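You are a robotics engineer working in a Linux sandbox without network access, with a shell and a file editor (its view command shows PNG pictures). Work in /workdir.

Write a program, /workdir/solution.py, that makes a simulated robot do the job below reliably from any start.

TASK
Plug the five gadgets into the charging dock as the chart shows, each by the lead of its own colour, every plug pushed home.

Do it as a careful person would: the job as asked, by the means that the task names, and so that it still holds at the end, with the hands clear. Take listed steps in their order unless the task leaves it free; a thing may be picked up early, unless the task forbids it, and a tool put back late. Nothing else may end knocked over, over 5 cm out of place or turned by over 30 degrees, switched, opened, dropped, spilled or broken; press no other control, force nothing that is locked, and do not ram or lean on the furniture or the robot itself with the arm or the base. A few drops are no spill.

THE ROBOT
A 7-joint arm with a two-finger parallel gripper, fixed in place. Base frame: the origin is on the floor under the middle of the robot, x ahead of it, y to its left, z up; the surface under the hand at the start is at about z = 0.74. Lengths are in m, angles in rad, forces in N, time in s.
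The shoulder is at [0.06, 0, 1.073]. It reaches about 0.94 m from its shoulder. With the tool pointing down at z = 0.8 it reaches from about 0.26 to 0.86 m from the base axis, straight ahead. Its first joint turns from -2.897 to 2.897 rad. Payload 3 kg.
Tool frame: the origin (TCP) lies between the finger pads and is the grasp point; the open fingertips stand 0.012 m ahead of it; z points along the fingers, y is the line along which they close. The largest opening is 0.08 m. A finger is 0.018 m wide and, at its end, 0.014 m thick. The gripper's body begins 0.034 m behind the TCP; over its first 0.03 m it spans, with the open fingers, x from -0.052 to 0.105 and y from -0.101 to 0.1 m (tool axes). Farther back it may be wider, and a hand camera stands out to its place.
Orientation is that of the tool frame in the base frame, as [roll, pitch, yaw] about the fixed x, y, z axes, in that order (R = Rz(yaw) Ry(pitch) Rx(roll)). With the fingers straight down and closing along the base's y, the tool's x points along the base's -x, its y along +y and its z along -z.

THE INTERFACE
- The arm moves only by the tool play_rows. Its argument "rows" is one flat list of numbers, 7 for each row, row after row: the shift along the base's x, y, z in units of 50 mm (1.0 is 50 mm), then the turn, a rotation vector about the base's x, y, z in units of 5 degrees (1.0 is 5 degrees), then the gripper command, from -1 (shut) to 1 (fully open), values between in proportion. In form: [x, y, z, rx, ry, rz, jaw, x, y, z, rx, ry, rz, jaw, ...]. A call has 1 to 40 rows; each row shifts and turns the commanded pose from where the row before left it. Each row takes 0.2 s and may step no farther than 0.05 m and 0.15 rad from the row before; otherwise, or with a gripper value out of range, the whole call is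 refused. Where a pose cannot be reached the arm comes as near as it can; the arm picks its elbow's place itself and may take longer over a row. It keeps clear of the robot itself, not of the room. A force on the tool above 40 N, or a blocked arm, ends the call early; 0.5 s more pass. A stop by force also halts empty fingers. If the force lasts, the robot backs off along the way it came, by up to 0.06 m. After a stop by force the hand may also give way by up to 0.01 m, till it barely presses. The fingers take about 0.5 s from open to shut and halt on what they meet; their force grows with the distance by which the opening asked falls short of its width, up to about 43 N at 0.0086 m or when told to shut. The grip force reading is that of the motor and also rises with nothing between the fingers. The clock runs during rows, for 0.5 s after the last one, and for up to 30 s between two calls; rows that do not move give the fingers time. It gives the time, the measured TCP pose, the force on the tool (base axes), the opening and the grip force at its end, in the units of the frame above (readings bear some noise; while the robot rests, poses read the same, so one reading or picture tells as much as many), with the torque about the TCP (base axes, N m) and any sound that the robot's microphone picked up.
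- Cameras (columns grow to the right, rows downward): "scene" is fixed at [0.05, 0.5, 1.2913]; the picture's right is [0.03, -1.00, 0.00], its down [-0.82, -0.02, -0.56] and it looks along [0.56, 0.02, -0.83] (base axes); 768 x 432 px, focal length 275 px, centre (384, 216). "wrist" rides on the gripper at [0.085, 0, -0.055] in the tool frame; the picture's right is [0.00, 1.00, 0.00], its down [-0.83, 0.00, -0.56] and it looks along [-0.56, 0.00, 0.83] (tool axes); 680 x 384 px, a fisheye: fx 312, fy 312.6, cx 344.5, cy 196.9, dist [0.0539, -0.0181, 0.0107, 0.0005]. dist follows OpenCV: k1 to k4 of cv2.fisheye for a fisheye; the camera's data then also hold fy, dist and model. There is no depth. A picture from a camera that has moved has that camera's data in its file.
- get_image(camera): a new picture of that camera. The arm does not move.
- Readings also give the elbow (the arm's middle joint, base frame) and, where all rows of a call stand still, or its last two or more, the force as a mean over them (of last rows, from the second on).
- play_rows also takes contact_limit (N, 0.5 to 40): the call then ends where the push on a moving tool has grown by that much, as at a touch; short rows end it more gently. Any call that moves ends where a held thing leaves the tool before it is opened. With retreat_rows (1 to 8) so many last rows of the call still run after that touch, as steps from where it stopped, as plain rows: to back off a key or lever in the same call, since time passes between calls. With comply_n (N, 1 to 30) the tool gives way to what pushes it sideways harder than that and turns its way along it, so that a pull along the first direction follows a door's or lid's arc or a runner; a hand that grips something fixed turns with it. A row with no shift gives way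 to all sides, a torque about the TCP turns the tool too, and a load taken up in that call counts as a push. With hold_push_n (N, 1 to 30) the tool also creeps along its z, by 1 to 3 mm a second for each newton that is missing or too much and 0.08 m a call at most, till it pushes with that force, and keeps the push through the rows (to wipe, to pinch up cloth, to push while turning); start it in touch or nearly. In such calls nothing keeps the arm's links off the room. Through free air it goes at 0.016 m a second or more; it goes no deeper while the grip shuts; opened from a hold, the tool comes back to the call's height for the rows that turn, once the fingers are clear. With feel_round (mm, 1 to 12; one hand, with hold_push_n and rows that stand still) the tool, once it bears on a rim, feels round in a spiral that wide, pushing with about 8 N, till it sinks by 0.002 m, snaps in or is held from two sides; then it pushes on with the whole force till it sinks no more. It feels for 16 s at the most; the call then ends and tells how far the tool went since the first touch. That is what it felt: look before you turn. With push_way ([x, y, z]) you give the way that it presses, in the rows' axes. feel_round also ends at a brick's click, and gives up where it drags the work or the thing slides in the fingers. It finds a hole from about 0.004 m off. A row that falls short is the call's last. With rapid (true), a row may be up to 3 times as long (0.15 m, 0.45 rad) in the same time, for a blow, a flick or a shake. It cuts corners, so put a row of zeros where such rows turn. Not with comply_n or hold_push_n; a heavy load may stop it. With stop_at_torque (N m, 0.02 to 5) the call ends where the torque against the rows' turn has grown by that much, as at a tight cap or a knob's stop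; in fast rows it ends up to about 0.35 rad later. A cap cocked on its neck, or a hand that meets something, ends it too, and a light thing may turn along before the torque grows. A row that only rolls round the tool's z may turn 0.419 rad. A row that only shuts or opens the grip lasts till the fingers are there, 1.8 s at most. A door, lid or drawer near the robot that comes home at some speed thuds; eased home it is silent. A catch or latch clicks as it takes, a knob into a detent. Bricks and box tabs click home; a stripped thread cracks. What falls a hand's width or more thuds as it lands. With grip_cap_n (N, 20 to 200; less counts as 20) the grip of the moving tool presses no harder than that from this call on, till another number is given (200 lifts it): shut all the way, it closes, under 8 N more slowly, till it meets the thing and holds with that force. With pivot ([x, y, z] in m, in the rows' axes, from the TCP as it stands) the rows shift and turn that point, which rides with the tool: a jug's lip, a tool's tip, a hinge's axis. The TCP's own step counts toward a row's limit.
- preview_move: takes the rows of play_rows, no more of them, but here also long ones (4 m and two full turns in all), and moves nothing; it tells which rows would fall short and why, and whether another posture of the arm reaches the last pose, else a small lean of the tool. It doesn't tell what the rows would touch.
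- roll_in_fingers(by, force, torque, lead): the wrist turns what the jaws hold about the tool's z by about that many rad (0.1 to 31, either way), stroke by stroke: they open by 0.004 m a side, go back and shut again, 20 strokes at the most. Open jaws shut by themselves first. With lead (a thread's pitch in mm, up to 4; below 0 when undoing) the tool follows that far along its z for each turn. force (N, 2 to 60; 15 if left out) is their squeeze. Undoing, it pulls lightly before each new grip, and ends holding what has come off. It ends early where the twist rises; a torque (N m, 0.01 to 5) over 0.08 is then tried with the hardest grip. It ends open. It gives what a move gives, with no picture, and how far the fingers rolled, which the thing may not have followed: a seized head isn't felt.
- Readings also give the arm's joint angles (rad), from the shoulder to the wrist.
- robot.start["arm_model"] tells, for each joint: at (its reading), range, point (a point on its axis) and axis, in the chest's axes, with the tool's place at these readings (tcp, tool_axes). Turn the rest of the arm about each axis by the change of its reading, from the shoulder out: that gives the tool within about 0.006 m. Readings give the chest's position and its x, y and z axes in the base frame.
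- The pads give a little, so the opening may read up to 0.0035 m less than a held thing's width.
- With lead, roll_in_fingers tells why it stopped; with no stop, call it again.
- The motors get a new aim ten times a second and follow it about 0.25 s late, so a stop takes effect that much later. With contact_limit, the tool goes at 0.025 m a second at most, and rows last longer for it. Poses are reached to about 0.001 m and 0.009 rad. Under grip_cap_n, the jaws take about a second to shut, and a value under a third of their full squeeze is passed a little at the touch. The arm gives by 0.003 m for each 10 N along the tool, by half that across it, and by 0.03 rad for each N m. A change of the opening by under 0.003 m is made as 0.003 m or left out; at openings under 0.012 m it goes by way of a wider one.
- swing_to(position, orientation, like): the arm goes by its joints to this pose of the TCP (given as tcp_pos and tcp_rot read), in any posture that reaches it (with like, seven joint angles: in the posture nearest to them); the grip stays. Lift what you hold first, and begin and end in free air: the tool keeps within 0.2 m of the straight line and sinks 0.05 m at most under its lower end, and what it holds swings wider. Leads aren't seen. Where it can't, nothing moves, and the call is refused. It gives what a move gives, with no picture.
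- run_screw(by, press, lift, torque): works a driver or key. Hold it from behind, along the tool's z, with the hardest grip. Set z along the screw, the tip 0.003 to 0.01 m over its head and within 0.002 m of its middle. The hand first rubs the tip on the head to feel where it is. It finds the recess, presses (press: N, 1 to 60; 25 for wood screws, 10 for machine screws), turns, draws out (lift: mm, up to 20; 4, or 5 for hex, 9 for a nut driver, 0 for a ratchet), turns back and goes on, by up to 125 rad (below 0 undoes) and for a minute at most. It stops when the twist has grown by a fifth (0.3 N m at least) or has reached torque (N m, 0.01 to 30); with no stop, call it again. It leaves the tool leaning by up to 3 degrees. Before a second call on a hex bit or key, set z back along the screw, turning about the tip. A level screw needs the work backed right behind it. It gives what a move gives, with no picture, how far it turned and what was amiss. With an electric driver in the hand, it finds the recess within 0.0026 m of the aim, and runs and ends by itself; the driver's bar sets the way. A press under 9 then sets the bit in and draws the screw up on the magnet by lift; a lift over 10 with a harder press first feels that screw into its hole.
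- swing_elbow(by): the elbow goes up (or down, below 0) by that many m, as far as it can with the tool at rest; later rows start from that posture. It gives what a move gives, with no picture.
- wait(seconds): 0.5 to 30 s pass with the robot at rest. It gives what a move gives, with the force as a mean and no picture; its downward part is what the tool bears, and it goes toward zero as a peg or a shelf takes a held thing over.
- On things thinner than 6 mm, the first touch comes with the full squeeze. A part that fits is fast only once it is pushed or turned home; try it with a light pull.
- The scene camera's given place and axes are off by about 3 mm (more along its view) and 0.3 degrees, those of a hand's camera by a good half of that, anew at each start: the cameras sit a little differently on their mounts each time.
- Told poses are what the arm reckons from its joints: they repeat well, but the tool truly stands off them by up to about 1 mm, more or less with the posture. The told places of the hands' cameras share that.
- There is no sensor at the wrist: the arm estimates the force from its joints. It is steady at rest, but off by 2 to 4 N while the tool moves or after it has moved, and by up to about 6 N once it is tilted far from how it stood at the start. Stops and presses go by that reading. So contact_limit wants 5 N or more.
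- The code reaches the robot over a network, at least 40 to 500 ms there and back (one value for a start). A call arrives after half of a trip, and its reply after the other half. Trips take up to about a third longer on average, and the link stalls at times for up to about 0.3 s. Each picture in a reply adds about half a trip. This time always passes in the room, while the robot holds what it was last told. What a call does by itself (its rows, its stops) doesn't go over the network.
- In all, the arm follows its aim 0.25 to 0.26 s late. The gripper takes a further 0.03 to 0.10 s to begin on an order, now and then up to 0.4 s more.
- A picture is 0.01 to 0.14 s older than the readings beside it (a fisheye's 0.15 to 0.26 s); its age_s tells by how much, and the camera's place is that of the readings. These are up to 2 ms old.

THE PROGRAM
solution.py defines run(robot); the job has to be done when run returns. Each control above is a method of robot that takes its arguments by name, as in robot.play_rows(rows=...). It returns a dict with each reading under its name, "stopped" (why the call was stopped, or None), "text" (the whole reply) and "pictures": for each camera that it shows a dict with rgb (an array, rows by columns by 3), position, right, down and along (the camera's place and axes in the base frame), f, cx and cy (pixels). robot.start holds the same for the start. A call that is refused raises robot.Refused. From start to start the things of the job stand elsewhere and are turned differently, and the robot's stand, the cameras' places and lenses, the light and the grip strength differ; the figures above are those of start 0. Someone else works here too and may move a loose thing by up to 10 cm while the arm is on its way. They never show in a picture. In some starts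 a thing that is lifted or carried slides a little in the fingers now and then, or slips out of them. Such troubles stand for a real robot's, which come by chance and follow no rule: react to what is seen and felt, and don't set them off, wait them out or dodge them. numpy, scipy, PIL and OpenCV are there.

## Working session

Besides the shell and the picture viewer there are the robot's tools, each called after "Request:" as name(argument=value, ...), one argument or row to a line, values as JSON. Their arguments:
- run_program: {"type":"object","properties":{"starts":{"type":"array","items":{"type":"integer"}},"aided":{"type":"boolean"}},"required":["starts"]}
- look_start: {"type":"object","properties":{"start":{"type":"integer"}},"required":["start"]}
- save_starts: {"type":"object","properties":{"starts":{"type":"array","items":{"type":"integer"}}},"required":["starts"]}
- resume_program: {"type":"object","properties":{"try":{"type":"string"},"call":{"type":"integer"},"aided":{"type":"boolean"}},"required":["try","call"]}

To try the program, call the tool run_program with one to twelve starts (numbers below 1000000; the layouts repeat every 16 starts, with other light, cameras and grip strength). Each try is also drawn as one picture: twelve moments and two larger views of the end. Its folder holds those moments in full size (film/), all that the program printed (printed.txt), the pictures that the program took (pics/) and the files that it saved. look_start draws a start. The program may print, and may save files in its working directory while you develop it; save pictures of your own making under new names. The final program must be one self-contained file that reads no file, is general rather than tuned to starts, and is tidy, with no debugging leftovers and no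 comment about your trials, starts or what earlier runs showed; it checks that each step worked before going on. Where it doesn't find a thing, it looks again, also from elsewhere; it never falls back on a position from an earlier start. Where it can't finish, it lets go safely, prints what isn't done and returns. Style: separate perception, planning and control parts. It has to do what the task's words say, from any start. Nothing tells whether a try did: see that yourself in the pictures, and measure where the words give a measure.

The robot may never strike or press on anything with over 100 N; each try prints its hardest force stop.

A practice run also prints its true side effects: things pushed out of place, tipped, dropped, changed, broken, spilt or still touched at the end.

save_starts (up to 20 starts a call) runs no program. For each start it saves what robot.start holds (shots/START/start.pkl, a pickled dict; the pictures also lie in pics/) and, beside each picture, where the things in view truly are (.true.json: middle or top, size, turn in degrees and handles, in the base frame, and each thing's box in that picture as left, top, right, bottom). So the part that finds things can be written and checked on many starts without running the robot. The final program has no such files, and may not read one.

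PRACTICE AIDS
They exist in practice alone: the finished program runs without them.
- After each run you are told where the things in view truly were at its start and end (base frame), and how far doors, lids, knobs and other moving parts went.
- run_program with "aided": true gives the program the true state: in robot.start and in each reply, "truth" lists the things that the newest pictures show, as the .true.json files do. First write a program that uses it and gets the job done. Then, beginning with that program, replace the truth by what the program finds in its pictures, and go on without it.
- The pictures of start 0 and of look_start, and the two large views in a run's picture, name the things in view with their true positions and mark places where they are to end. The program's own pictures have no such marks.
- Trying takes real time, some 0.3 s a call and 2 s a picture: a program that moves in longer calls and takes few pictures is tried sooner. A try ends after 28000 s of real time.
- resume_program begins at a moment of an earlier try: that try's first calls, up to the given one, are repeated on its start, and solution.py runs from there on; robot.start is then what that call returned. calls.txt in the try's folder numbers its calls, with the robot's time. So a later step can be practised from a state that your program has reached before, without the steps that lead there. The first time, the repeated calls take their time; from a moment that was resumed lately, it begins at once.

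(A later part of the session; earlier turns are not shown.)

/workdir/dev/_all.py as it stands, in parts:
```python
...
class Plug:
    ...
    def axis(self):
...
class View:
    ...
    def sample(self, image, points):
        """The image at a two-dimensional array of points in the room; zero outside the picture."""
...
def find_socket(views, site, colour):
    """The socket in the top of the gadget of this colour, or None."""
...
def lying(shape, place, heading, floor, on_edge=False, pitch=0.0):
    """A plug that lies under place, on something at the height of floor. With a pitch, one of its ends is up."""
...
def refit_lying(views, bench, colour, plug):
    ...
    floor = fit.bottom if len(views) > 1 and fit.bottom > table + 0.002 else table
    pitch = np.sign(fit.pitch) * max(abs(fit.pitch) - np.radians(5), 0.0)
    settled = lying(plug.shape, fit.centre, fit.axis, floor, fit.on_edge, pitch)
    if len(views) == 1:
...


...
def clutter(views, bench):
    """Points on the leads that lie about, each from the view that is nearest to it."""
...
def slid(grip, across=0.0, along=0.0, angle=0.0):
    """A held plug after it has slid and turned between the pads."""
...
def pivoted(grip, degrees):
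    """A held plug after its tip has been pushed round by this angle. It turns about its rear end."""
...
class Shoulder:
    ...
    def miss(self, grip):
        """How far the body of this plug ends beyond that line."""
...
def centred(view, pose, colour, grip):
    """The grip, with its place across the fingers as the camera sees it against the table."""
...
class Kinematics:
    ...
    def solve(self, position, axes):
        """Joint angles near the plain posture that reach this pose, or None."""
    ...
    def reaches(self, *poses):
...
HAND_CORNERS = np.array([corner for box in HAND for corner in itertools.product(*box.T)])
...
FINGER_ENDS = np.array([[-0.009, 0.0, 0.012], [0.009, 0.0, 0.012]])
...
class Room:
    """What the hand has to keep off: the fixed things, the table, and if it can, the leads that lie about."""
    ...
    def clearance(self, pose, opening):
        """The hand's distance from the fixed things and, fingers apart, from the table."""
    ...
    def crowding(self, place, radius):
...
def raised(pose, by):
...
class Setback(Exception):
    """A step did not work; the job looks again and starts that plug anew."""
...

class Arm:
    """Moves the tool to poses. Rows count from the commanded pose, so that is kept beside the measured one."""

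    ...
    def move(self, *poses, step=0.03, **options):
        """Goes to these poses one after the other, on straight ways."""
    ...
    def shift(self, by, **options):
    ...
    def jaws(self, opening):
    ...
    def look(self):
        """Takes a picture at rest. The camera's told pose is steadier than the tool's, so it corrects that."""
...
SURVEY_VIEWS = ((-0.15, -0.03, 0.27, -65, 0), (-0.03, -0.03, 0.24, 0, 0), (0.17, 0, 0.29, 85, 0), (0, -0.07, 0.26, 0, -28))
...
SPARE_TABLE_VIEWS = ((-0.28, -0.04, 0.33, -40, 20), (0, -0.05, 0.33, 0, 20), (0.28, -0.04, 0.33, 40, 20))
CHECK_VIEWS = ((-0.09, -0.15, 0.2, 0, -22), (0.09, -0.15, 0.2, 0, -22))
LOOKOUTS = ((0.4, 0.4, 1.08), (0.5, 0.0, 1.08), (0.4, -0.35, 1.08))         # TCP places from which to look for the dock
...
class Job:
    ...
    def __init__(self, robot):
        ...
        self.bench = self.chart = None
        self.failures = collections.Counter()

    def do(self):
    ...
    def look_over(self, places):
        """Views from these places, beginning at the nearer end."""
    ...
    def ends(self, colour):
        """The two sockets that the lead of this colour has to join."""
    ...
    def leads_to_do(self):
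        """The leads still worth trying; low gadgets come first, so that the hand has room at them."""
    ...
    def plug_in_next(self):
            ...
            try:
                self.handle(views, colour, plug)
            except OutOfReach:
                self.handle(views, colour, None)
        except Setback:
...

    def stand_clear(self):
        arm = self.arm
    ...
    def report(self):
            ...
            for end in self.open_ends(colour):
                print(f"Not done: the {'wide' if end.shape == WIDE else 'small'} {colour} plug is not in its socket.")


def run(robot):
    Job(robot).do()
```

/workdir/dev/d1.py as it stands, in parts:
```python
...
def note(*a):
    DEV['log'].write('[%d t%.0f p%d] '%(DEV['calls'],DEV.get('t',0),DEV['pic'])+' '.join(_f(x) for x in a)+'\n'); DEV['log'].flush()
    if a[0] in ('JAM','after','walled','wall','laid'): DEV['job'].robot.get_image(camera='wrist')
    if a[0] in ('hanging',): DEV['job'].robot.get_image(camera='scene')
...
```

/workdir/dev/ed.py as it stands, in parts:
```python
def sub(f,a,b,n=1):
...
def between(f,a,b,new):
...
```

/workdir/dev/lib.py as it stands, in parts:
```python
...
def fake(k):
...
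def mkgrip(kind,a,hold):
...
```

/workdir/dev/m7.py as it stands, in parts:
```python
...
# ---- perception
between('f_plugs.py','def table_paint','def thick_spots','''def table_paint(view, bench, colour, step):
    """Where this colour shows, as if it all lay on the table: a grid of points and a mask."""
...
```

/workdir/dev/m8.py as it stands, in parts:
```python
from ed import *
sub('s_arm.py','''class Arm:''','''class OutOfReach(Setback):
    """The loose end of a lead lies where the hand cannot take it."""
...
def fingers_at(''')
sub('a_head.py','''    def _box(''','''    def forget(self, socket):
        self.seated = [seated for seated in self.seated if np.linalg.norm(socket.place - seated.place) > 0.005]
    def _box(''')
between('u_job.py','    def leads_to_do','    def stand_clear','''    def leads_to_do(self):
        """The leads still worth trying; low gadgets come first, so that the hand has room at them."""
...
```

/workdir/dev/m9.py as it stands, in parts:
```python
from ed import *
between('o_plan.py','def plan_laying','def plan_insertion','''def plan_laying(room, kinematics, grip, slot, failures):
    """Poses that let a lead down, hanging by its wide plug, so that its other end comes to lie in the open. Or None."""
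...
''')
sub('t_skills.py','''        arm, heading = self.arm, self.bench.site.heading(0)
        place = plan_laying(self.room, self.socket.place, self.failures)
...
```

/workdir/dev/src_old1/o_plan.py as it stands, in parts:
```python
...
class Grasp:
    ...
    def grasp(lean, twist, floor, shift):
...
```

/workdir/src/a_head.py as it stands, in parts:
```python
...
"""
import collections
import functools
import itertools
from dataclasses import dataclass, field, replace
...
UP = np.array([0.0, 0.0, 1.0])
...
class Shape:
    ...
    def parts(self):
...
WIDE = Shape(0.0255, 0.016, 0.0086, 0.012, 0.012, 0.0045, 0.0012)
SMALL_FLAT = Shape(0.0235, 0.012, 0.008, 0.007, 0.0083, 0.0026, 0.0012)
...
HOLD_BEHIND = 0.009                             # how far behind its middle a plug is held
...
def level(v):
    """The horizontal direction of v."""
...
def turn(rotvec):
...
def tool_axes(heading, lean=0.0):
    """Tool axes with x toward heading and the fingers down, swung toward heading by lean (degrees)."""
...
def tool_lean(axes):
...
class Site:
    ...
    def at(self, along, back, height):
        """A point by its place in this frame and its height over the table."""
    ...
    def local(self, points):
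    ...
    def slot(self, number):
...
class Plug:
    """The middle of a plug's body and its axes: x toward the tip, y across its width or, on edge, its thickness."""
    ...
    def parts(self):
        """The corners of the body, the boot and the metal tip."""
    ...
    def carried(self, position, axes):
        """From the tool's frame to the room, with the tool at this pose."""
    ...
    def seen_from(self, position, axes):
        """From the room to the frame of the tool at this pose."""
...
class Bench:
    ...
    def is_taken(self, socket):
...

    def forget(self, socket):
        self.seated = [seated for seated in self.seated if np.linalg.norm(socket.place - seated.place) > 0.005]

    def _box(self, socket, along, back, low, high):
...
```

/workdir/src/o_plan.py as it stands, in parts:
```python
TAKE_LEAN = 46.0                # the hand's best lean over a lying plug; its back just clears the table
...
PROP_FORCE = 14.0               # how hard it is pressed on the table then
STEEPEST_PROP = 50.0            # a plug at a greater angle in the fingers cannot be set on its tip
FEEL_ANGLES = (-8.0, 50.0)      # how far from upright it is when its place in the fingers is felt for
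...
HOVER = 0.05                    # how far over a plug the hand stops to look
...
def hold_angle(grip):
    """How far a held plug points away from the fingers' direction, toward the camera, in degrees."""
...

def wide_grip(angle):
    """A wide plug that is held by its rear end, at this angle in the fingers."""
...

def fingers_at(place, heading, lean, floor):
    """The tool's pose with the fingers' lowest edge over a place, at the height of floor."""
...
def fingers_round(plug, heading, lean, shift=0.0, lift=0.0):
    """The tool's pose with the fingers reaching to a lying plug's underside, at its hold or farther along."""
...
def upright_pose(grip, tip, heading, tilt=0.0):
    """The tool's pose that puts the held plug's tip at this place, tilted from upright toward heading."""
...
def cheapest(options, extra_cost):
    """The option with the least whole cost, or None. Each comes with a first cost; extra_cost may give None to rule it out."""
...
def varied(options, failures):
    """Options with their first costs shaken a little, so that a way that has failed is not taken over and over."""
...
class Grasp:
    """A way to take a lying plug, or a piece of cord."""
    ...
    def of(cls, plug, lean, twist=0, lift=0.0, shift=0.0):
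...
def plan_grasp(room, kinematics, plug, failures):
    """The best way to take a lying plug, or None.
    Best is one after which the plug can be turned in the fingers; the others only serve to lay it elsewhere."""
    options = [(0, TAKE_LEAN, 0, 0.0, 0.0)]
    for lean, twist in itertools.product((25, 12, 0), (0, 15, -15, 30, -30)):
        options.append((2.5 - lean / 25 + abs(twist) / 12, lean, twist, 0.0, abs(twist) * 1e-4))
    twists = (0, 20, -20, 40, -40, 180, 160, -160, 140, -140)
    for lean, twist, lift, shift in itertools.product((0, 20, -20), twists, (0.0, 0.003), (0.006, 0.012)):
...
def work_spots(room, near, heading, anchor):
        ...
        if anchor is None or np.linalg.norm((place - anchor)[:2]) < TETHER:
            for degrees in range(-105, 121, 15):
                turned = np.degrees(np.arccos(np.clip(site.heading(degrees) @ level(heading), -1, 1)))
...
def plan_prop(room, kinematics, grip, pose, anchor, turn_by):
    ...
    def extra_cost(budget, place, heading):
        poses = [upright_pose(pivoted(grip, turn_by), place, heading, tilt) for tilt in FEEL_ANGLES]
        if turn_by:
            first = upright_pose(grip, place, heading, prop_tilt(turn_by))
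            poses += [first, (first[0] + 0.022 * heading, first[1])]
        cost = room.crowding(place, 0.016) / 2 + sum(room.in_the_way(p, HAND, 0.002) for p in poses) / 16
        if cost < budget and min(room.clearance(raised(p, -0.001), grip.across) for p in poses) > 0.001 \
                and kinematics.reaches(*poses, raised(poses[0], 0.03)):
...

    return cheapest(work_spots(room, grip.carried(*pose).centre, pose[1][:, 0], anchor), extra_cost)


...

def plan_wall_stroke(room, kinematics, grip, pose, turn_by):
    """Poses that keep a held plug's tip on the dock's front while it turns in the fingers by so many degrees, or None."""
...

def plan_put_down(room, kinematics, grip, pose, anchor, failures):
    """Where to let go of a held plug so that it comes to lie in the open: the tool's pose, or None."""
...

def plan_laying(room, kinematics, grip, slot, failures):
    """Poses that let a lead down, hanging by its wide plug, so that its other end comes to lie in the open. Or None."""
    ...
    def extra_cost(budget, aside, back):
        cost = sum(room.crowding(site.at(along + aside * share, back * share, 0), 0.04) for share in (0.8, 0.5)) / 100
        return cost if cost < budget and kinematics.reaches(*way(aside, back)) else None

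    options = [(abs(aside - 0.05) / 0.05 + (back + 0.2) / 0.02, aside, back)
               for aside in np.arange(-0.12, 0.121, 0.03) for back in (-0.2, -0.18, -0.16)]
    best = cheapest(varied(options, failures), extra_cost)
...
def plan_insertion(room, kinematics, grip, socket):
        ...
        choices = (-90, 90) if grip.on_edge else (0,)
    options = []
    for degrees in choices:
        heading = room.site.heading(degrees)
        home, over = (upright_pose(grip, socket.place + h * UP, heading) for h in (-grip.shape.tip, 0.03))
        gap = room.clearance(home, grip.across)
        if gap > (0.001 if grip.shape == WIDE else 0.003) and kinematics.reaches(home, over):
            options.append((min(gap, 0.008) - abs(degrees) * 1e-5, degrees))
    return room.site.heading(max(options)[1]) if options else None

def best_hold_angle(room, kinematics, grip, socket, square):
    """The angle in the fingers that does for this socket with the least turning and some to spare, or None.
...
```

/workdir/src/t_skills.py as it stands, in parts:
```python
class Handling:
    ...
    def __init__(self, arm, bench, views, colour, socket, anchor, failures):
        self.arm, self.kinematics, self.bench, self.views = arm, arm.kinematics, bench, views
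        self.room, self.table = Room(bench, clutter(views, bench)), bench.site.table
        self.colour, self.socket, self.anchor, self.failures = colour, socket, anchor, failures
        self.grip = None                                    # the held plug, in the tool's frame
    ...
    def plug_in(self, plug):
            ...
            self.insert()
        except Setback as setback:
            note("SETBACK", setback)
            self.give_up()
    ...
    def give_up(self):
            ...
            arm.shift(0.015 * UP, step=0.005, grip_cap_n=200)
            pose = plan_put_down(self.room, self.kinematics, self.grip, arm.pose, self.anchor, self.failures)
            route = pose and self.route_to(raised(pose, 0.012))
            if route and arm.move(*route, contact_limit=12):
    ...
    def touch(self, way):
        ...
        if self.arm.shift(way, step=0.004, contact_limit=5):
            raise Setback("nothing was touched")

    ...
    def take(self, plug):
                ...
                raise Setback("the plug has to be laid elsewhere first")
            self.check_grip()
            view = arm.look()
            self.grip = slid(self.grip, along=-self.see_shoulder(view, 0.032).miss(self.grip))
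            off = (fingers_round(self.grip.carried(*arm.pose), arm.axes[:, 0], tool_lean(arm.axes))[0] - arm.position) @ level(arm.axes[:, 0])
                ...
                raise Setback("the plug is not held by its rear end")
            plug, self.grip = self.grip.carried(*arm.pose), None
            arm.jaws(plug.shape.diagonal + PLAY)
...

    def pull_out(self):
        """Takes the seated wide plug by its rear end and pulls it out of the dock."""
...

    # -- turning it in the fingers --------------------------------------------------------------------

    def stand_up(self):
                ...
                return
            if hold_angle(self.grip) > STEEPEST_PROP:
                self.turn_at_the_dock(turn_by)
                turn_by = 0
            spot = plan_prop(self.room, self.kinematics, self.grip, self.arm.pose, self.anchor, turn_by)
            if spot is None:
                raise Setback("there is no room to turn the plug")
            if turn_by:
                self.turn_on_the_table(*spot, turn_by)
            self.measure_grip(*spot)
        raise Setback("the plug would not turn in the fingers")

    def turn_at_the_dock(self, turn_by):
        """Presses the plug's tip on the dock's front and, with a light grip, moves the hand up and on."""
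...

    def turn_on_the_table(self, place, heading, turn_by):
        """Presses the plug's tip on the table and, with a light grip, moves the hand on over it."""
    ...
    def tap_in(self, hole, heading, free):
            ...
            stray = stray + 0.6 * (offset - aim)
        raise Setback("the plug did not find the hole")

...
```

View /workdir/runs/043_start26/film.png

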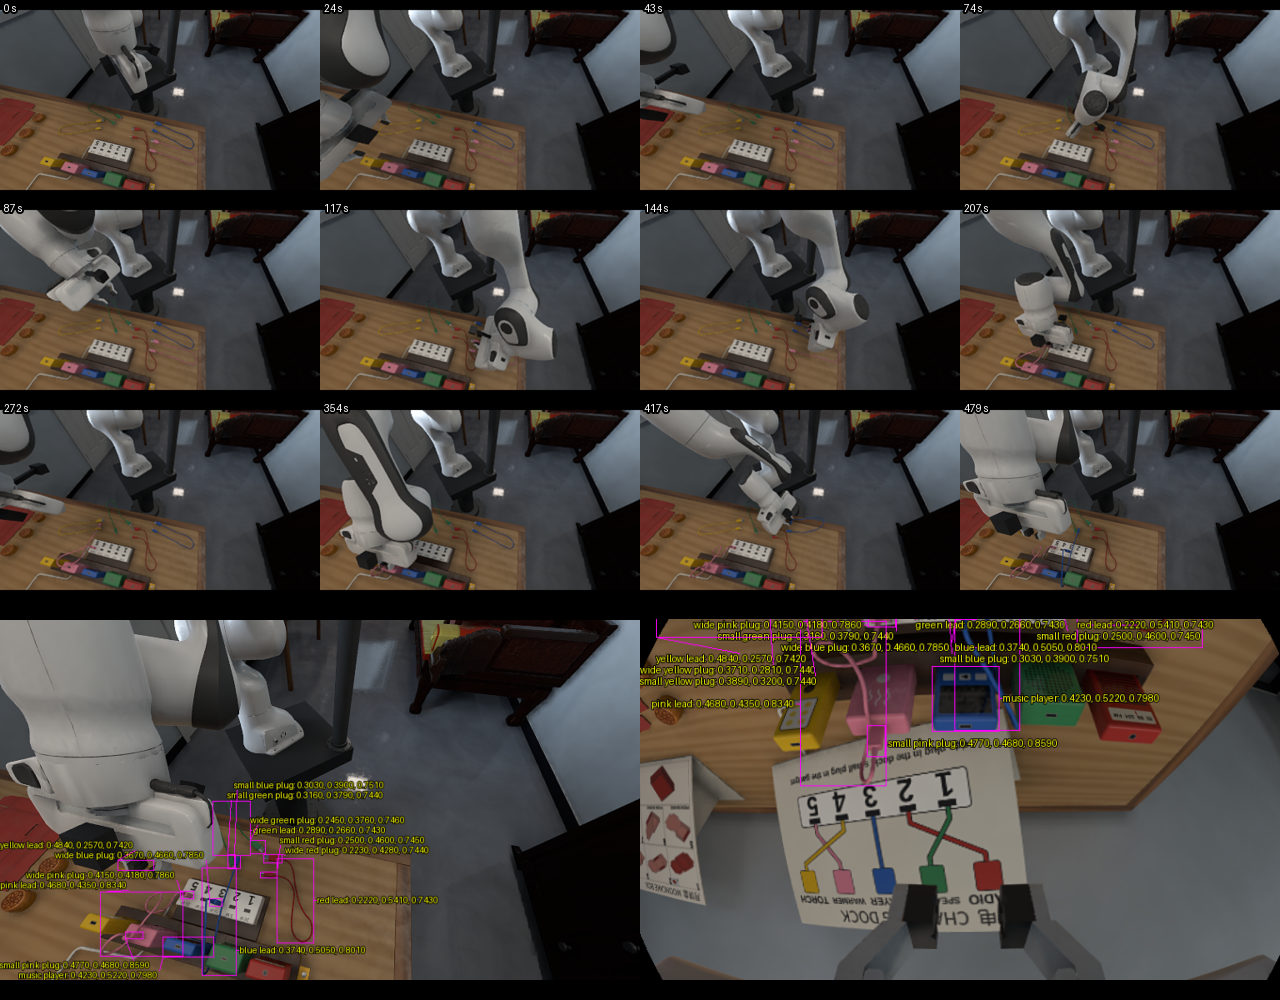

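```bash
cd /workdir; cat src/d_gadgets.py; sed -n 1,200p src/b_cam.py | grep -n -A4 -e "def " | grep -v '^--' | cut -c1-170 | head -110; grep -n -A22 "def find_hole" src/c_dock.py; cat dev/ed.py dev/build.py
```

```text
def find_socket(views, site, colour):
    """The socket in the top of the gadget of this colour, or None."""
    step, back = 0.001, 0.078
    best = (0.0, None)
    for height in np.arange(0.06, 0.15, 0.0015):
        grid = sheet(site.at(0, back, height), site.along, site.back, 0.2, 0.016, step)
        scores = []
        for view in views:
            paint, light = view.sample(view.colour(colour), grid), view.sample(view.light, grid)
            rim_paint, rim_light = ((135 * cv2.blur(a, (15, 9)) - 55 * cv2.blur(a, (11, 5))) / 80 for a in (paint, light))
            scores.append(rim_paint ** 2 * np.clip(1 - cv2.blur(light, (5, 3)) / (rim_light + 0.01), 0, 1))
        score = np.sqrt(np.clip(scores, 0, None)).mean(0)
        score[:7], score[-7:] = 0, 0
        if score.max() > best[0]:
            best = (score.max(), grid[np.unravel_index(score.argmax(), score.shape)])
    if best[0] < 0.3:
        return None
    found = []
    for shape in (SMALL_FLAT, SMALL_ROUND):
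        seen = [(view, *hole) for view in views if (hole := find_hole(view, best[1], site, shape.hole, 0.003))]
        if len(seen) >= 2:
            place, miss = meeting_point([s[0] for s in seen], [s[1] for s in seen])
            if miss < 0.0015:
                found.append((sum(s[2] for s in seen), Socket(place, shape)))
    return max(found, key=lambda f: f[0])[1] if found else None


12:def disc(size):
13-    return cv2.getStructuringElement(cv2.MORPH_ELLIPSE, (size, size))
14-
15-
16:def shares_of(image):
17-    lifted = image + np.float32(0.012)
18-    return lifted / lifted.sum(2, keepdims=True)
19-
20-
21:def local_mean(image, weight):
22-    """For each pixel, the weighted mean colour of its nearer surroundings."""
23-    stack = np.dstack([image * weight[..., None], weight]).astype(np.float32)
24-    blurred = cv2.GaussianBlur(stack, (0, 0), 1.5) + 0.02 * cv2.GaussianBlur(stack, (0, 0), 4)
25-    return blurred[..., :3] / (blurred[..., 3:] + 1e-9)
31:    def __init__(self, picture, lens=None):
32-        self.rgb = np.ascontiguousarray(picture["rgb"])
33-        u, _, vt = np.linalg.svd(np.array([picture["right"], picture["down"], picture["along"]], float))
34-        self.told_place, self.told_axes = np.array(picture["position"], float), u @ vt
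35-        self.focal = np.array([picture["f"], picture.get("fy", picture["f"])], float)
40:    def use(self, lens):
41-        self.lens, self.maps = lens, {}
42-        self.place = self.told_place + lens.mount[:3] @ self.told_axes
43-        self.axes = turn(lens.mount[3:]) @ self.told_axes
44-
45:    def _bend(self, angle):
46-        a2, k = angle * angle, self.dist
47-        return 1 + a2 * (k[0] + a2 * (k[1] + a2 * (k[2] + a2 * k[3])))
48-
49:    def project(self, points):
50-        q = (np.asarray(points, float) - self.place) @ self.axes.T
51-        if self.dist is None:
52-            return q[..., :2] / np.maximum(q[..., 2:], 1e-6) * self.focal + self.middle
53-        r = np.hypot(q[..., 0], q[..., 1])
57:    def ray(self, pixels):
58-        m = (np.asarray(pixels, float) - self.middle) / self.focal
59-        r = np.hypot(m[..., 0], m[..., 1])
60-        angle = np.arctan(r)
61-        if self.dist is not None:
67:    def on_plane(self, pixels, point, normal=UP):
68-        ray = self.ray(pixels)
69-        return self.place + ray * (((point - self.place) @ normal) / (ray @ normal))[..., None]
70-
71:    def shows(self, points, margin=4):
72-        p = self.project(points)
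73-        h, w = self.rgb.shape[:2]
74-        return (p[..., 0] > margin) & (p[..., 0] < w - 1 - margin) & (p[..., 1] > margin) & (p[..., 1] < h - 1 - margin)
75-
76:    def sample(self, image, points):
77-        """The image at a two-dimensional array of points in the room; zero outside the picture."""
78-        p = self.project(points).astype(np.float32)
79-        return cv2.remap(image, p[..., 0], p[..., 1], cv2.INTER_LINEAR)
80-
81:    def _balanced(self):
82-        if "balanced" not in self.maps:
83-            smooth = cv2.GaussianBlur(self.rgb.astype(np.float32), (0, 0), 0.7)
84-            self.maps["balanced"] = smooth / self.lens.white.astype(np.float32)
85-        return self.maps["balanced"]
88:    def light(self):
89-        """Brightness; the dock's top is about 1."""
90-        if "light" not in self.maps:
91-            self.maps["light"] = self._balanced().mean(2)
92-        return self.maps["light"]
94:    def colour(self, name):
95-        """How much each pixel is of this colour rather than of any other or of the room, 0 to 1."""
96-        if name not in self.maps:
97-            gloss = np.clip(self.light - 0.7 * BRIGHTNESS[name], 0, GLOSS)
98-            shares = shares_of(np.maximum(self._balanced() - gloss[..., None], 0))
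107:    def cover(self, name):
108-        """The share of each pixel that things of this colour cover: edges are unmixed from what lies either side."""
109-        if ("cover", name) not in self.maps:
110-            image, rough = self.rgb.astype(np.float32), self.colour(name)
111-            body = (rough > 0.5).astype(np.uint8)
121:    def thin(self, name):
122-        """Where a line of this colour runs that is too thin to show its colour in full."""
123-        if ("thin", name) not in self.maps:
124-            own, around = (shares_of(image) for image in (self._balanced(), cv2.medianBlur(self.rgb, 13) / self.lens.white))
125-            ways = [np.array(colour) - around for colour in COLOURS.values()]
133:    def covered_by(self, things):
134-        """The pixels of these convex things, each given by its corners."""
135-        mask = np.zeros(self.rgb.shape[:2], np.uint8)
136-        for corners in things:
137-            points = np.vstack([corners, (corners[:, None] + corners[None]).reshape(-1, 3) / 2])
142:def sheet(centre, right, up, half_width, half_height, step):
143-    """A grid of points on a plane, laid out like a picture of it."""
144-    nx, ny = int(round(half_width / step)), int(round(half_height / step))
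145-    x, y = np.meshgrid(np.arange(-nx, nx + 1) * step, np.arange(ny, -ny - 1, -1) * step)
146-    return centre + x[..., None] * right + y[..., None] * up
149:def meeting_point(views, pixels):
150-    """Where the rays through these pixels meet, and by how much the worst of them misses."""
151-    across = [np.eye(3) - np.outer(r, r) for r in (v.ray(p) for v, p in zip(views, pixels))]
152-    point = np.linalg.lstsq(sum(across), sum(a @ v.place for a, v in zip(across, views)), rcond=None)[0]
153-    return point, max(np.linalg.norm(a @ (point - v.place)) for a, v in zip(across, views))
40:def find_hole(view, guess, site, size, reach):
41-    """A dark hole of this size in a level top near guess: its middle's pixel and a score. None if unclear."""
42-    step, border = 0.00025, 0.0025
43-    half = np.array(size) / 2 + border
44-    grid = sheet(guess, site.along, site.back, half[0] + reach, half[1] + reach, step)
45-    if not view.shows(grid[[0, 0, -1, -1], [0, -1, 0, -1]]).all():
46-        return None
47-    offsets = sheet(np.zeros(2), np.array([1.0, 0]), np.array([0, 1.0]), half[0], half[1], step)
48-    look = np.clip((np.abs(offsets) - np.array(size) / 2).max(2) / 0.001 + 0.5, 0, 1).astype(np.float32)
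49-    score = cv2.matchTemplate(view.sample(view.light, grid), look, cv2.TM_CCOEFF_NORMED)
50-    _, best, _, (i, j) = cv2.minMaxLoc(score)
51-    if best < 0.6 or not (0 < i < score.shape[1] - 1 and 0 < j < score.shape[0] - 1):
52-        return None
53-    weight = np.clip(score - 0.9 * best, 0, None)
54-    rows, columns = np.indices(score.shape)
55-    i, j = (columns * weight).sum() / weight.sum(), (rows * weight).sum() / weight.sum()
56-    shift = (i - (score.shape[1] - 1) / 2) * site.along - (j - (score.shape[0] - 1) / 2) * site.back
57-    return view.project(guess + shift * step), best
58-
59-
60-def white_of(views, site):
61-    """The colour of the dock's top, between its slots."""
62-    spots = np.array([[site.at((k + 0.5) * SLOT_PITCH, b, DOCK_HEIGHT) for k in range(-2, 2)] for b in (-0.02, -0.01, 0)])
def sub(f,a,b,n=1):
    f='/workdir/src/'+f; s=open(f).read(); assert s.count(a)>=1,(f,a); open(f,'w').write(s.replace(a,b) if n==0 else s.replace(a,b,n))
def between(f,a,b,new):
    f='/workdir/src/'+f; s=open(f).read(); i=s.index(a); j=s.index(b,i+1) if b else len(s); open(f,'w').write(s[:i]+new+s[j:])
"""build.py            -> clean solution;  build.py N [state.pkl] -> with dev harness"""
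import glob,sys,base64,re
src=''.join(open(f).read() for f in sorted(glob.glob('/workdir/src/[a-y]_*.py')))
if len(sys.argv)>1:
    extra=open('/workdir/dev/d1.py').read()+'NPLUGS=%s\n'%sys.argv[1]
    extra+='STATE=%r\n'%(base64.b64encode(open(glob.glob(sys.argv[2])[0],'rb').read()) if len(sys.argv)>2 else None)
    src=src.rstrip()+'\n\n\n'+extra
else:
    src=re.sub(r'(?m)^ *note\(.*\n','',src).rstrip()+'\n'
compile(src,'solution.py','exec')
open('/workdir/solution.py','w').write(src)
```

```bash
cd /workdir/dev; rm -rf src_old2; cp -r ../src src_old2; cat > e1.py <<'E'
from ed import *
# --- planning
sub('o_plan.py','STEEPEST_PROP = 50.0            # a plug at a greater angle in the fingers cannot be set on its tip','STEEPEST_PROP = 45.0            # a plug at a greater angle in the fingers can hardly be set on its tip')
between('o_plan.py','def plan_wall_stroke','def plan_put_down','')
between('o_plan.py','    options = [(0, TAKE_LEAN, 0, 0.0, 0.0)]','    twists = (0, 20',
'''    options = []
    for lean, twist in itertools.product((TAKE_LEAN, 39, 32, 25, 12, 0), (0, 15, -15, 30, -30)):
        angle = 90 - lean + np.degrees(plug.pitch)
        if lean <= 25 or twist == 0:
            cost = abs(angle - 38) / 30 if angle < STEEPEST_PROP else 3 + lean / 50
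            options.append((cost + abs(twist) / 12, lean, twist, 0.0, abs(twist) * 1e-4))
''')
sub('o_plan.py','for degrees in range(-105, 121, 15):','for degrees in range(-75, 121, 15):')
between('o_plan.py','def plan_put_down','def plan_laying','''def plan_put_down(room, kinematics, grip, pose, anchor, roll, failures):
    """Where to let go of a held plug so that it comes to lie in the open: the tool's pose, or None.

    A plug on edge is rolled by some degrees, so that it falls flat."""
    plug, angle = grip.carried(*pose), hold_angle(grip)

    def release(place, heading):
        axes = turn(np.radians(roll) * heading) @ tool_axes(heading * np.sign(angle), np.clip(90 * np.sign(angle) - angle, -25, 40))
        lowest = min(min(np.vstack(grip.parts() + [FINGER_ENDS]) @ axes[2]), min(HAND_CORNERS @ axes[2]) - 0.004)
        return place - (axes @ grip.centre) * (1, 1, 0) + (0.002 - lowest) * UP, axes

    def extra_cost(budget, place, heading):
        pose = release(place, heading)
        cost = room.crowding(place, 0.035) / 5 + abs(room.site.local(place)[1] + 0.155) / 0.01
        return cost if cost < budget and room.clearance(pose, 0.04) > 0.005 and kinematics.reaches(pose) else None

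    spot = cheapest(varied(work_spots(room, plug.centre, pose[1][:, 0] * np.sign(angle), anchor), failures), extra_cost)
    return spot and release(*spot)


''')
sub('o_plan.py','''(back + 0.2) / 0.02, aside, back)
               for aside in np.arange(-0.12, 0.121, 0.03) for back in (-0.2, -0.18, -0.16)]''','''(back + 0.235) / 0.02, aside, back)
               for aside in np.arange(-0.12, 0.121, 0.03) for back in (-0.235, -0.21, -0.18)]''')
sub('o_plan.py','for share in (0.8, 0.5)) / 100','for share in (0.7, 0.45)) / 100')
between('o_plan.py','def wide_grip','def fingers_at','''def rear_grip(shape, angle):
    """A plug that is held by its rear end, at this angle in the fingers."""
    axes = turn([0, np.radians(angle - 90), 0]) @ np.diag([1.0, -1.0, -1.0])
    return Plug(shape, np.array([-0.003, 0.0, 0.004]) + HOLD_BEHIND * axes[:, 0], axes)


''')
sub('o_plan.py','def best_hold_angle(','''def plan_regrip(room, kinematics, socket):
    """How to hold a plug that stands in this socket: the grip and the tool's pose, or None."""
    for angle in range(20, -1, -4):
        grip = rear_grip(socket.shape, angle)
        heading = plan_insertion(room, kinematics, grip, socket)
        if heading is not None:
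            return grip, upright_pose(grip, socket.place - socket.shape.tip * UP, heading)
    return None


def best_hold_angle(''')
# --- perception
sub('f_plugs.py','    pitch = np.sign(fit.pitch) * max(abs(fit.pitch) - np.radians(5), 0.0)\n','    pitch = fit.pitch * np.clip(np.degrees(abs(fit.pitch)) / 5 - 1, 0, 1)        # a slight one is only noise\n')
open('/workdir/src/g_grip.py','a').write('''def seat_of(views, site, colour, socket):
    """How a plug sits, seen from the front: it is "gone", "proud" with its metal showing, or "home"."""
    heights = np.arange(0.0015, socket.shape.length - 0.002, 0.001)
    front = socket.place + heights[:, None] * UP - socket.shape.tip_thickness / 2 * site.back
    strip = front[:, None] + np.array([[-0.001], [0.0], [0.001]]) * site.along
    paint = np.array([view.sample(view.colour(colour), strip).mean(1) for view in views])
    note("seat", colour, socket.shape == WIDE, ["".join(str(int(p * 9.9)) for p in row) for row in paint])
    if paint[:, heights > 0.011].mean() < 0.5:
        return "gone"
    return "proud" if paint[:, heights < 0.006].max(0).min() < 0.4 else "home"


''')
# --- control
sub('s_arm.py','class Arm:','''class Missed(Setback):
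    """A socket is not where it was seen."""


class Arm:''')
sub('t_skills.py','''            pose = plan_put_down(self.room, self.kinematics, self.grip, arm.pose, self.anchor, self.failures)
''','''            wrong_way = self.grip.on_edge and best_hold_angle(self.room, self.kinematics, self.grip, self.socket, False) is None
            roll = 40 * (-1) ** self.failures if wrong_way else 0
            pose = plan_put_down(self.room, self.kinematics, self.grip, arm.pose, self.anchor, roll, self.failures)
''')
between('t_skills.py','''            self.check_grip()
            view = arm.look()
            self.grip = slid''','''            plug, self.grip = self.grip.carried(*arm.pose), None''','''            off = 0.0
            if self.sits_square():
                view = arm.look()
                self.grip = slid(self.grip, along=-self.see_shoulder(view, 0.032).miss(self.grip))
                best = fingers_round(self.grip.carried(*arm.pose), arm.axes[:, 0], tool_lean(arm.axes))
                off = (best[0] - arm.position) @ level(arm.axes[:, 0])
                note("along", off)
                if -0.005 < off < 0.0025:
                    self.grip = centred(view, arm.pose, self.colour, self.grip)
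                    note("grip", self.grip)
                    return
            goal = (arm.aim[0] + off * level(arm.axes[:, 0]), arm.aim[1])
            if last_try or self.room.clearance(goal, grasp.opening) < 0.002:
                raise Setback("the plug is not held squarely by its rear end")
''')
between('t_skills.py','    def pull_out(self):','    # -- turning it','''    def take_seated(self, above):
        """Shuts the fingers on the plug that stands in the socket, so much above its home."""
        arm = self.arm
        regrip = plan_regrip(self.room, self.kinematics, self.socket)
        if regrip is None:
            raise Setback("the hand has no room at the socket")
        grip, home = regrip
        self.go_over(raised(home, HOVER), 0.022)
        if not arm.move(raised(home, above), step=0.005, contact_limit=8):
            raise Setback("the fingers did not get round the seated plug")
        arm.jaws(0)
        note("regrip", arm.opening)
        return grip

    def pull_out(self):
        """Pulls the seated wide plug out of the dock."""
        self.grip = self.take_seated(0.0)
        self.bench.forget(self.socket)
        self.arm.shift(0.025 * UP, step=0.003)
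        note("pulled", self.arm.force, self.arm.opening)
        self.check_grip()

    def press_again(self):
        """Pushes on a plug that stands proud of its socket."""
        try:
            self.take_seated(0.004)
            self.arm.shift(-0.016 * UP, step=0.002, contact_limit=28)
        finally:
            self.let_go(0.022)

''')
sub('t_skills.py','''        self.room, self.table = Room(bench, clutter(views, bench)), bench.site.table
''','''        self.room, self.table = Room(bench.without(socket), clutter(views, bench)), bench.site.table
''')
sub('a_head.py','''    def forget(self, socket):
        self.seated = [seated for seated in self.seated if np.linalg.norm(socket.place - seated.place) > 0.005]
''','''    def without(self, socket):
        return replace(self, seated=[s for s in self.seated if np.linalg.norm(socket.place - s.place) > 0.005])

    def forget(self, socket):
        self.seated = self.without(socket).seated
''')
sub('t_skills.py','''            if hold_angle(self.grip) > STEEPEST_PROP:
                self.turn_at_the_dock(turn_by)
                turn_by = 0
''','')
sub('t_skills.py','''                raise Setback("there is no room to turn the plug")
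            if turn_by:
                self.turn_on_the_table(*spot, turn_by)
''','''                raise Setback("there is no room to turn the plug, as it is held")
            self.turn_on_the_table(*spot, turn_by)
''')
between('t_skills.py','    def turn_at_the_dock','    def turn_on_the_table','')
sub('o_plan.py','''        poses = [upright_pose(pivoted(grip, turn_by), place, heading, tilt) for tilt in FEEL_ANGLES]
        if turn_by:
            first = upright_pose(grip, place, heading, prop_tilt(turn_by))
            poses += [first, (first[0] + 0.022 * heading, first[1])]
''','''        first = upright_pose(grip, place, heading, prop_tilt(turn_by))
        poses = [upright_pose(pivoted(grip, turn_by), place, heading, tilt) for tilt in FEEL_ANGLES]
        poses += [first, (first[0] + 0.022 * heading, first[1])]
''')
sub('o_plan.py','''    return cheapest(work_spots(room, grip.carried(*pose).centre, pose[1][:, 0], anchor), extra_cost)
''','''    lowest = upright_pose(grip, np.zeros(3), room.site.back, prop_tilt(turn_by))
    if min(lowest[0][2] + HAND_CORNERS @ lowest[1][2]) < 0.002:
        return None
    return cheapest(work_spots(room, grip.carried(*pose).centre, pose[1][:, 0], anchor), extra_cost)
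''')
sub('t_skills.py','raise Setback("the plug did not find the hole")','raise Missed("the plug did not find the hole")')
sub('t_skills.py','raise Setback("nothing was touched")','raise Missed("nothing was touched")')
# --- job
sub('u_job.py','''        except Setback as setback:
            print("Stopped:", setback)''','''        except (Setback, self.robot.Refused) as setback:
            print("Stopped:", setback)''')
sub('u_job.py','CHECK_VIEWS = ((-0.09, -0.15, 0.2, 0, -22), (0.09, -0.15, 0.2, 0, -22))','CHECK_VIEWS = ((-0.1, -0.17, 0.17, 0, -25), (0, -0.17, 0.19, 0, -22), (0.1, -0.17, 0.17, 0, -25))')
between('u_job.py','''        try:
            try:
                self.handle''','    def stand_clear','''        wide, small = self.ends(colour)
        socket = small if plug and plug.shape != WIDE else wide
        try:
            try:
                self.put_in(views, colour, socket, plug)
            except OutOfReach:
                self.put_in(views, colour, wide, None)
        except Setback as setback:
            self.failures[colour] += 1
            if isinstance(setback, Missed) and not self.bench.is_taken(small):
                self.find_gadget_again(colour)

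    def handling(self, views, colour, socket):
        other = next(end for end in self.ends(colour) if end.shape != socket.shape)
        anchor = other.place if self.bench.is_taken(other) else None
        return Handling(self.arm, self.bench, views, colour, socket, anchor, self.failures[colour])

    def put_in(self, views, colour, socket, plug):
        """Puts in this plug; without one, the lead is laid out anew."""
        if plug is None:
            if self.bench.is_taken(self.bench.sockets[colour]):
                raise Setback("the wide plug is not found or cannot be taken")
            self.failures[colour] += 1
        self.handling(views, colour, socket).plug_in(plug)
        self.bench.seated.append(socket)

    def find_gadget_again(self, colour):
        socket = find_socket(self.look_over(SURVEY_VIEWS), self.bench.site, colour)
        note("again", colour, socket and socket.place - self.bench.sockets[colour].place)
        if socket:
            self.bench.sockets[colour] = replace(self.bench.sockets[colour], place=socket.place)

    def check_seats(self):
        """Looks at the plugs that were put in, presses on those that stand proud, and tells whether all were home."""
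        views, all_home = self.look_over(CHECK_VIEWS), True
        self.proud = []
        for colour in self.bench.sockets:
            for socket in filter(self.bench.is_taken, self.ends(colour)):
                seat = seat_of(views, self.bench.site, colour, socket)
                all_home &= seat == "home"
                if seat == "gone":
                    self.bench.forget(socket)
                elif seat == "proud":
                    self.proud.append((colour, socket))
        return all_home, views

    def plug_in_all(self):
        for last_round in (False, False, True):
            while self.leads_to_do():
                self.plug_in_next()
            all_home, views = self.check_seats()
            if all_home or last_round:
                return
            for colour, socket in self.proud:
                with contextlib.suppress(Setback):
                    self.handling(views, colour, socket).press_again()

''')
sub('a_head.py','import collections\n','import collections\nimport contextlib\n')
sub('u_job.py','''        self.failures = collections.Counter()
''','''        self.failures, self.proud = collections.Counter(), []
''')
sub('u_job.py','''is not in its socket.")
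''','''is not in its socket.")
        for colour, end in self.proud:
            print(f"Not done: the {'wide' if end.shape == WIDE else 'small'} {colour} plug does not look pushed home.")
''')
E
python3 e1.py; sed -i "s/('JAM','after','walled','wall','laid')/('JAM',)/; s/if a\[0\] in ('hanging',): .*/pass/" d1.py; sed -i 's/^def run(robot):/def run(robot):/' d1.py; python3 build.py 40
cat > t28.py <<'E'
from lib import *
import _all,time
_all.note=lambda *a:None
for lay in (1,3,10,13,15):
  b,k=fake(lay); s=b.site; room=Room(b)
  out=[]
  for n in (-0.11,-0.13,-0.15):
   for p in (0,-12,-20):
    pl=lying(SMALL_FLAT,s.at(-0.0,n,0),s.heading(10),s.table,False,np.radians(p)); gr=plan_grasp(room,k,pl,0); grip=pl.seen_from(*gr.pose)
    w=best_hold_angle(room,k,grip,b.sockets['green'],False); sp=plan_prop(room,k,grip,gr.pose,s.slot(1),w-hold_angle(grip))
    out.append((n,p,round(tool_lean(gr.pose[1])),round(hold_angle(grip)),w,sp is not None))
  print(lay,out)
  g=mkgrip('W',26,[-7,0,8]); w=plan_laying(room,k,g,s.slot(1),0); print(s.local(w[0][0]),k.solve(*w[0]),k.solve(*w[1]))
b,k=fake(1); room=Room(b); s=b.site
for kind in 'W','s','sE','r':
  print(kind,[a for a in range(40,56) if plan_prop(room,k,mkgrip(kind,a,[-6.5,0,8.5]),(s.at(0,-.15,0.01),tool_axes(s.heading(0),40)),None,26-a)])
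g=mkgrip('WE',65,[-6,0,6]); p=plan_put_down(room,k,g,(s.at(0,-.15,0.01),tool_axes(s.heading(0),40)),None,40,0); print(s.local(p[0]),g.carried(*p).bottom-s.table)
E
python3 t28.py
```

```text
1 [(-0.11, 0, 0, 90, 26, False), (-0.11, -12, 0, 78, 26, False), (-0.11, -20, 0, 70, 26, False), (-0.13, 0, 0, 90, 26, False), (-0.13, -12, 0, 78, 26, False), (-0.13, -20, 32, 38, 26, True), (-0.15, 0, 0, 90, 26, False), (-0.15, -12, 39, 39, 26, True), (-0.15, -20, 32, 38, 26, True)]
[-0.008  -0.2279  0.4185] [ 1.2197 -0.4977  0.0005  2.3464 -0.0074  1.2771  0.4367] [ 1.22   -0.4054 -0.0003  2.5848 -0.0092  0.9464  0.4395]
3 [(-0.11, 0, 0, 90, 26, False), (-0.11, -12, 0, 78, 26, False), (-0.11, -20, 0, 70, 26, False), (-0.13, 0, 0, 90, 26, False), (-0.13, -12, 0, 78, 26, False), (-0.13, -20, 32, 38, 26, True), (-0.15, 0, 0, 90, 26, False), (-0.15, -12, 39, 39, 26, True), (-0.15, -20, 32, 38, 26, True)]
[-0.008  -0.2279  0.4185] [ 1.036  -0.2527 -0.0002  2.1262 -0.0046  1.2511  0.2517] [ 1.0364 -0.1615 -0.0008  2.3474 -0.0055  0.9385  0.2532]
10 [(-0.11, 0, 0, 90, 26, False), (-0.11, -12, 0, 78, 26, False), (-0.11, -20, 0, 70, 26, False), (-0.13, 0, 0, 90, 26, False), (-0.13, -12, 0, 78, 26, False), (-0.13, -20, 32, 38, 26, True), (-0.15, 0, 0, 90, 26, False), (-0.15, -12, 39, 39, 26, True), (-0.15, -20, 32, 38, 26, True)]
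[-0.008  -0.2279  0.4185] [ 1.149  -0.7102  0.0011  2.4991 -0.0057  1.3364  0.3656] [ 1.1493 -0.6332  0.0005  2.7599 -0.0071  0.9986  0.3679]
13 [(-0.11, 0, 0, 90, 26, False), (-0.11, -12, 0, 78, 26, False), (-0.11, -20, 0, 70, 26, False), (-0.13, 0, 0, 90, 26, False), (-0.13, -12, 0, 78, 26, False), (-0.13, -20, 32, 38, 26, True), (-0.15, 0, 0, 90, 26, False), (-0.15, -12, 39, 39, 26, True), (-0.15, -20, 32, 38, 26, True)]
[-0.008  -0.2279  0.4185] [ 0.6972 -0.784  -0.0002  2.5438  0.0013  1.3641 -0.0887] [ 0.6972 -0.7167 -0.0001  2.8135  0.0016  1.0272 -0.0892]
15 [(-0.11, 0, 0, 90, 26, False), (-0.11, -12, 0, 78, 26, False), (-0.11, -20, 0, 70, 26, False), (-0.13, 0, 0, 90, 26, False), (-0.13, -12, 0, 78, 26, False), (-0.13, -20, 32, 38, 26, True), (-0.15, 0, 0, 90, 26, False), (-0.15, -12, 39, 39, 26, True), (-0.15, -20, 32, 38, 26, True)]
[-0.008  -0.2279  0.4185] [-0.204  -0.6542 -0.0005  2.4624  0.0033  1.3164 -0.205 ] [-0.2041 -0.5709 -0.0002  2.7165  0.0041  0.979  -0.2064]
W [40, 41, 42, 43, 44, 45, 46, 47, 48, 49, 50]
s [40, 41, 42, 43, 44, 45, 46, 47]
sE [40, 41, 42, 43, 44, 45, 46, 47]
r [40, 41, 42, 43, 44, 45, 46, 47, 48]
[-0.0051 -0.1439  0.0577] 0.04317084302194141
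```

```bash
cd /workdir/dev; cat > e2.py <<'E'
from ed import *
sub('o_plan.py','STEEPEST_PROP = 45.0 ','STEEPEST_PROP = 46.5 ')
sub('o_plan.py','''        cost = room.crowding(place, 0.035) / 5 + abs(room.site.local(place)[1] + 0.155) / 0.01
        return cost if cost < budget and room.clearance(pose, 0.04) > 0.005 and kinematics.reaches(pose) else None
''','''        cost = room.crowding(place, 0.035) / 5 + abs(room.site.local(place)[1] + 0.155) / 0.03
        if cost < budget and room.clearance(pose, 0.04) > 0.005 and kinematics.reaches(pose):
            again = Grasp.of(lying(grip.shape, place, heading, room.site.table), TAKE_LEAN)
            return cost + max(0.0, 0.02 - room.clearance(raised(again.pose, 0.02), 0.03)) / 0.003
        return None
''')
sub('t_skills.py','roll = 40 *','roll = 36 *')
E
python3 e2.py; cat > t29.py <<'E'
from lib import *
import _all,time
_all.note=lambda *a:None
b,k=fake(1); room=Room(b); s=b.site
for n in (-0.14,-0.15,-0.16,-0.17,-0.18):
  print(n,[[round(1000*room.clearance(raised(Grasp.of(lying(SMALL_FLAT,s.at(0,n,0),s.heading(h),s.table),46).pose,z),0.022)) for z in (0,0.02)] for h in (0,10,20,40,60,90)])
g=mkgrip('s',88,[-6,0,8]); 
for d in (-0.1,0,0.1):
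  t=time.time();p=plan_put_down(room,k,g,(s.at(d,-.11,0.01),tool_axes(s.heading(10),0)),s.slot(3),0,0); pl=g.carried(*p); print(s.local(pl.centre),np.degrees(np.arctan2(pl.axis@s.along,-pl.axis@s.back)),time.time()-t)
E
python3 t29.py
```

```text
-0.14 [[-1, 14], [-4, 10], [-5, 7], [-9, 2], [-13, 2], [4, 5]]
-0.15 [[6, 21], [2, 16], [0, 14], [-4, 6], [-5, 2], [9, 14]]
-0.16 [[9, 28], [9, 23], [8, 21], [1, 13], [0, 8], [9, 24]]
-0.17 [[9, 29], [9, 29], [9, 28], [9, 21], [8, 17], [9, 29]]
-0.18 [[9, 29], [9, 29], [9, 29], [9, 29], [9, 26], [9, 29]]
[-0.1    -0.15    0.0061] -2.4444795064968655e-15 0.20206999778747559
[-0.     -0.15    0.0061] -2.4444795064968655e-15 0.2311558723449707
[ 0.1    -0.15    0.0061] -2.4444795064968655e-15 0.21663165092468262
```

```bash
cd /workdir/dev; cat > e3.py <<'E'
from ed import *
sub('o_plan.py','max(0.0, 0.02 - room.clearance(raised(again.pose, 0.02), 0.03)) / 0.003','max(0.0, 0.028 - room.clearance(raised(again.pose, 0.02), 0.03)) / 0.004')
sub('o_plan.py','(back + 0.235) / 0.02','(back + 0.245) / 0.02')
sub('o_plan.py','(-0.235, -0.21, -0.18)','(-0.245, -0.22, -0.19)')
E
python3 e3.py; python3 t29.py | tail -3; python3 build.py 40
```

```text
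[-0.1    -0.17    0.0061] 14.999999999999998 0.38248538970947266
[-0.     -0.17    0.0061] 14.999999999999998 0.47081875801086426
[ 0.1    -0.17    0.0061] 14.999999999999998 0.4373304843902588
```

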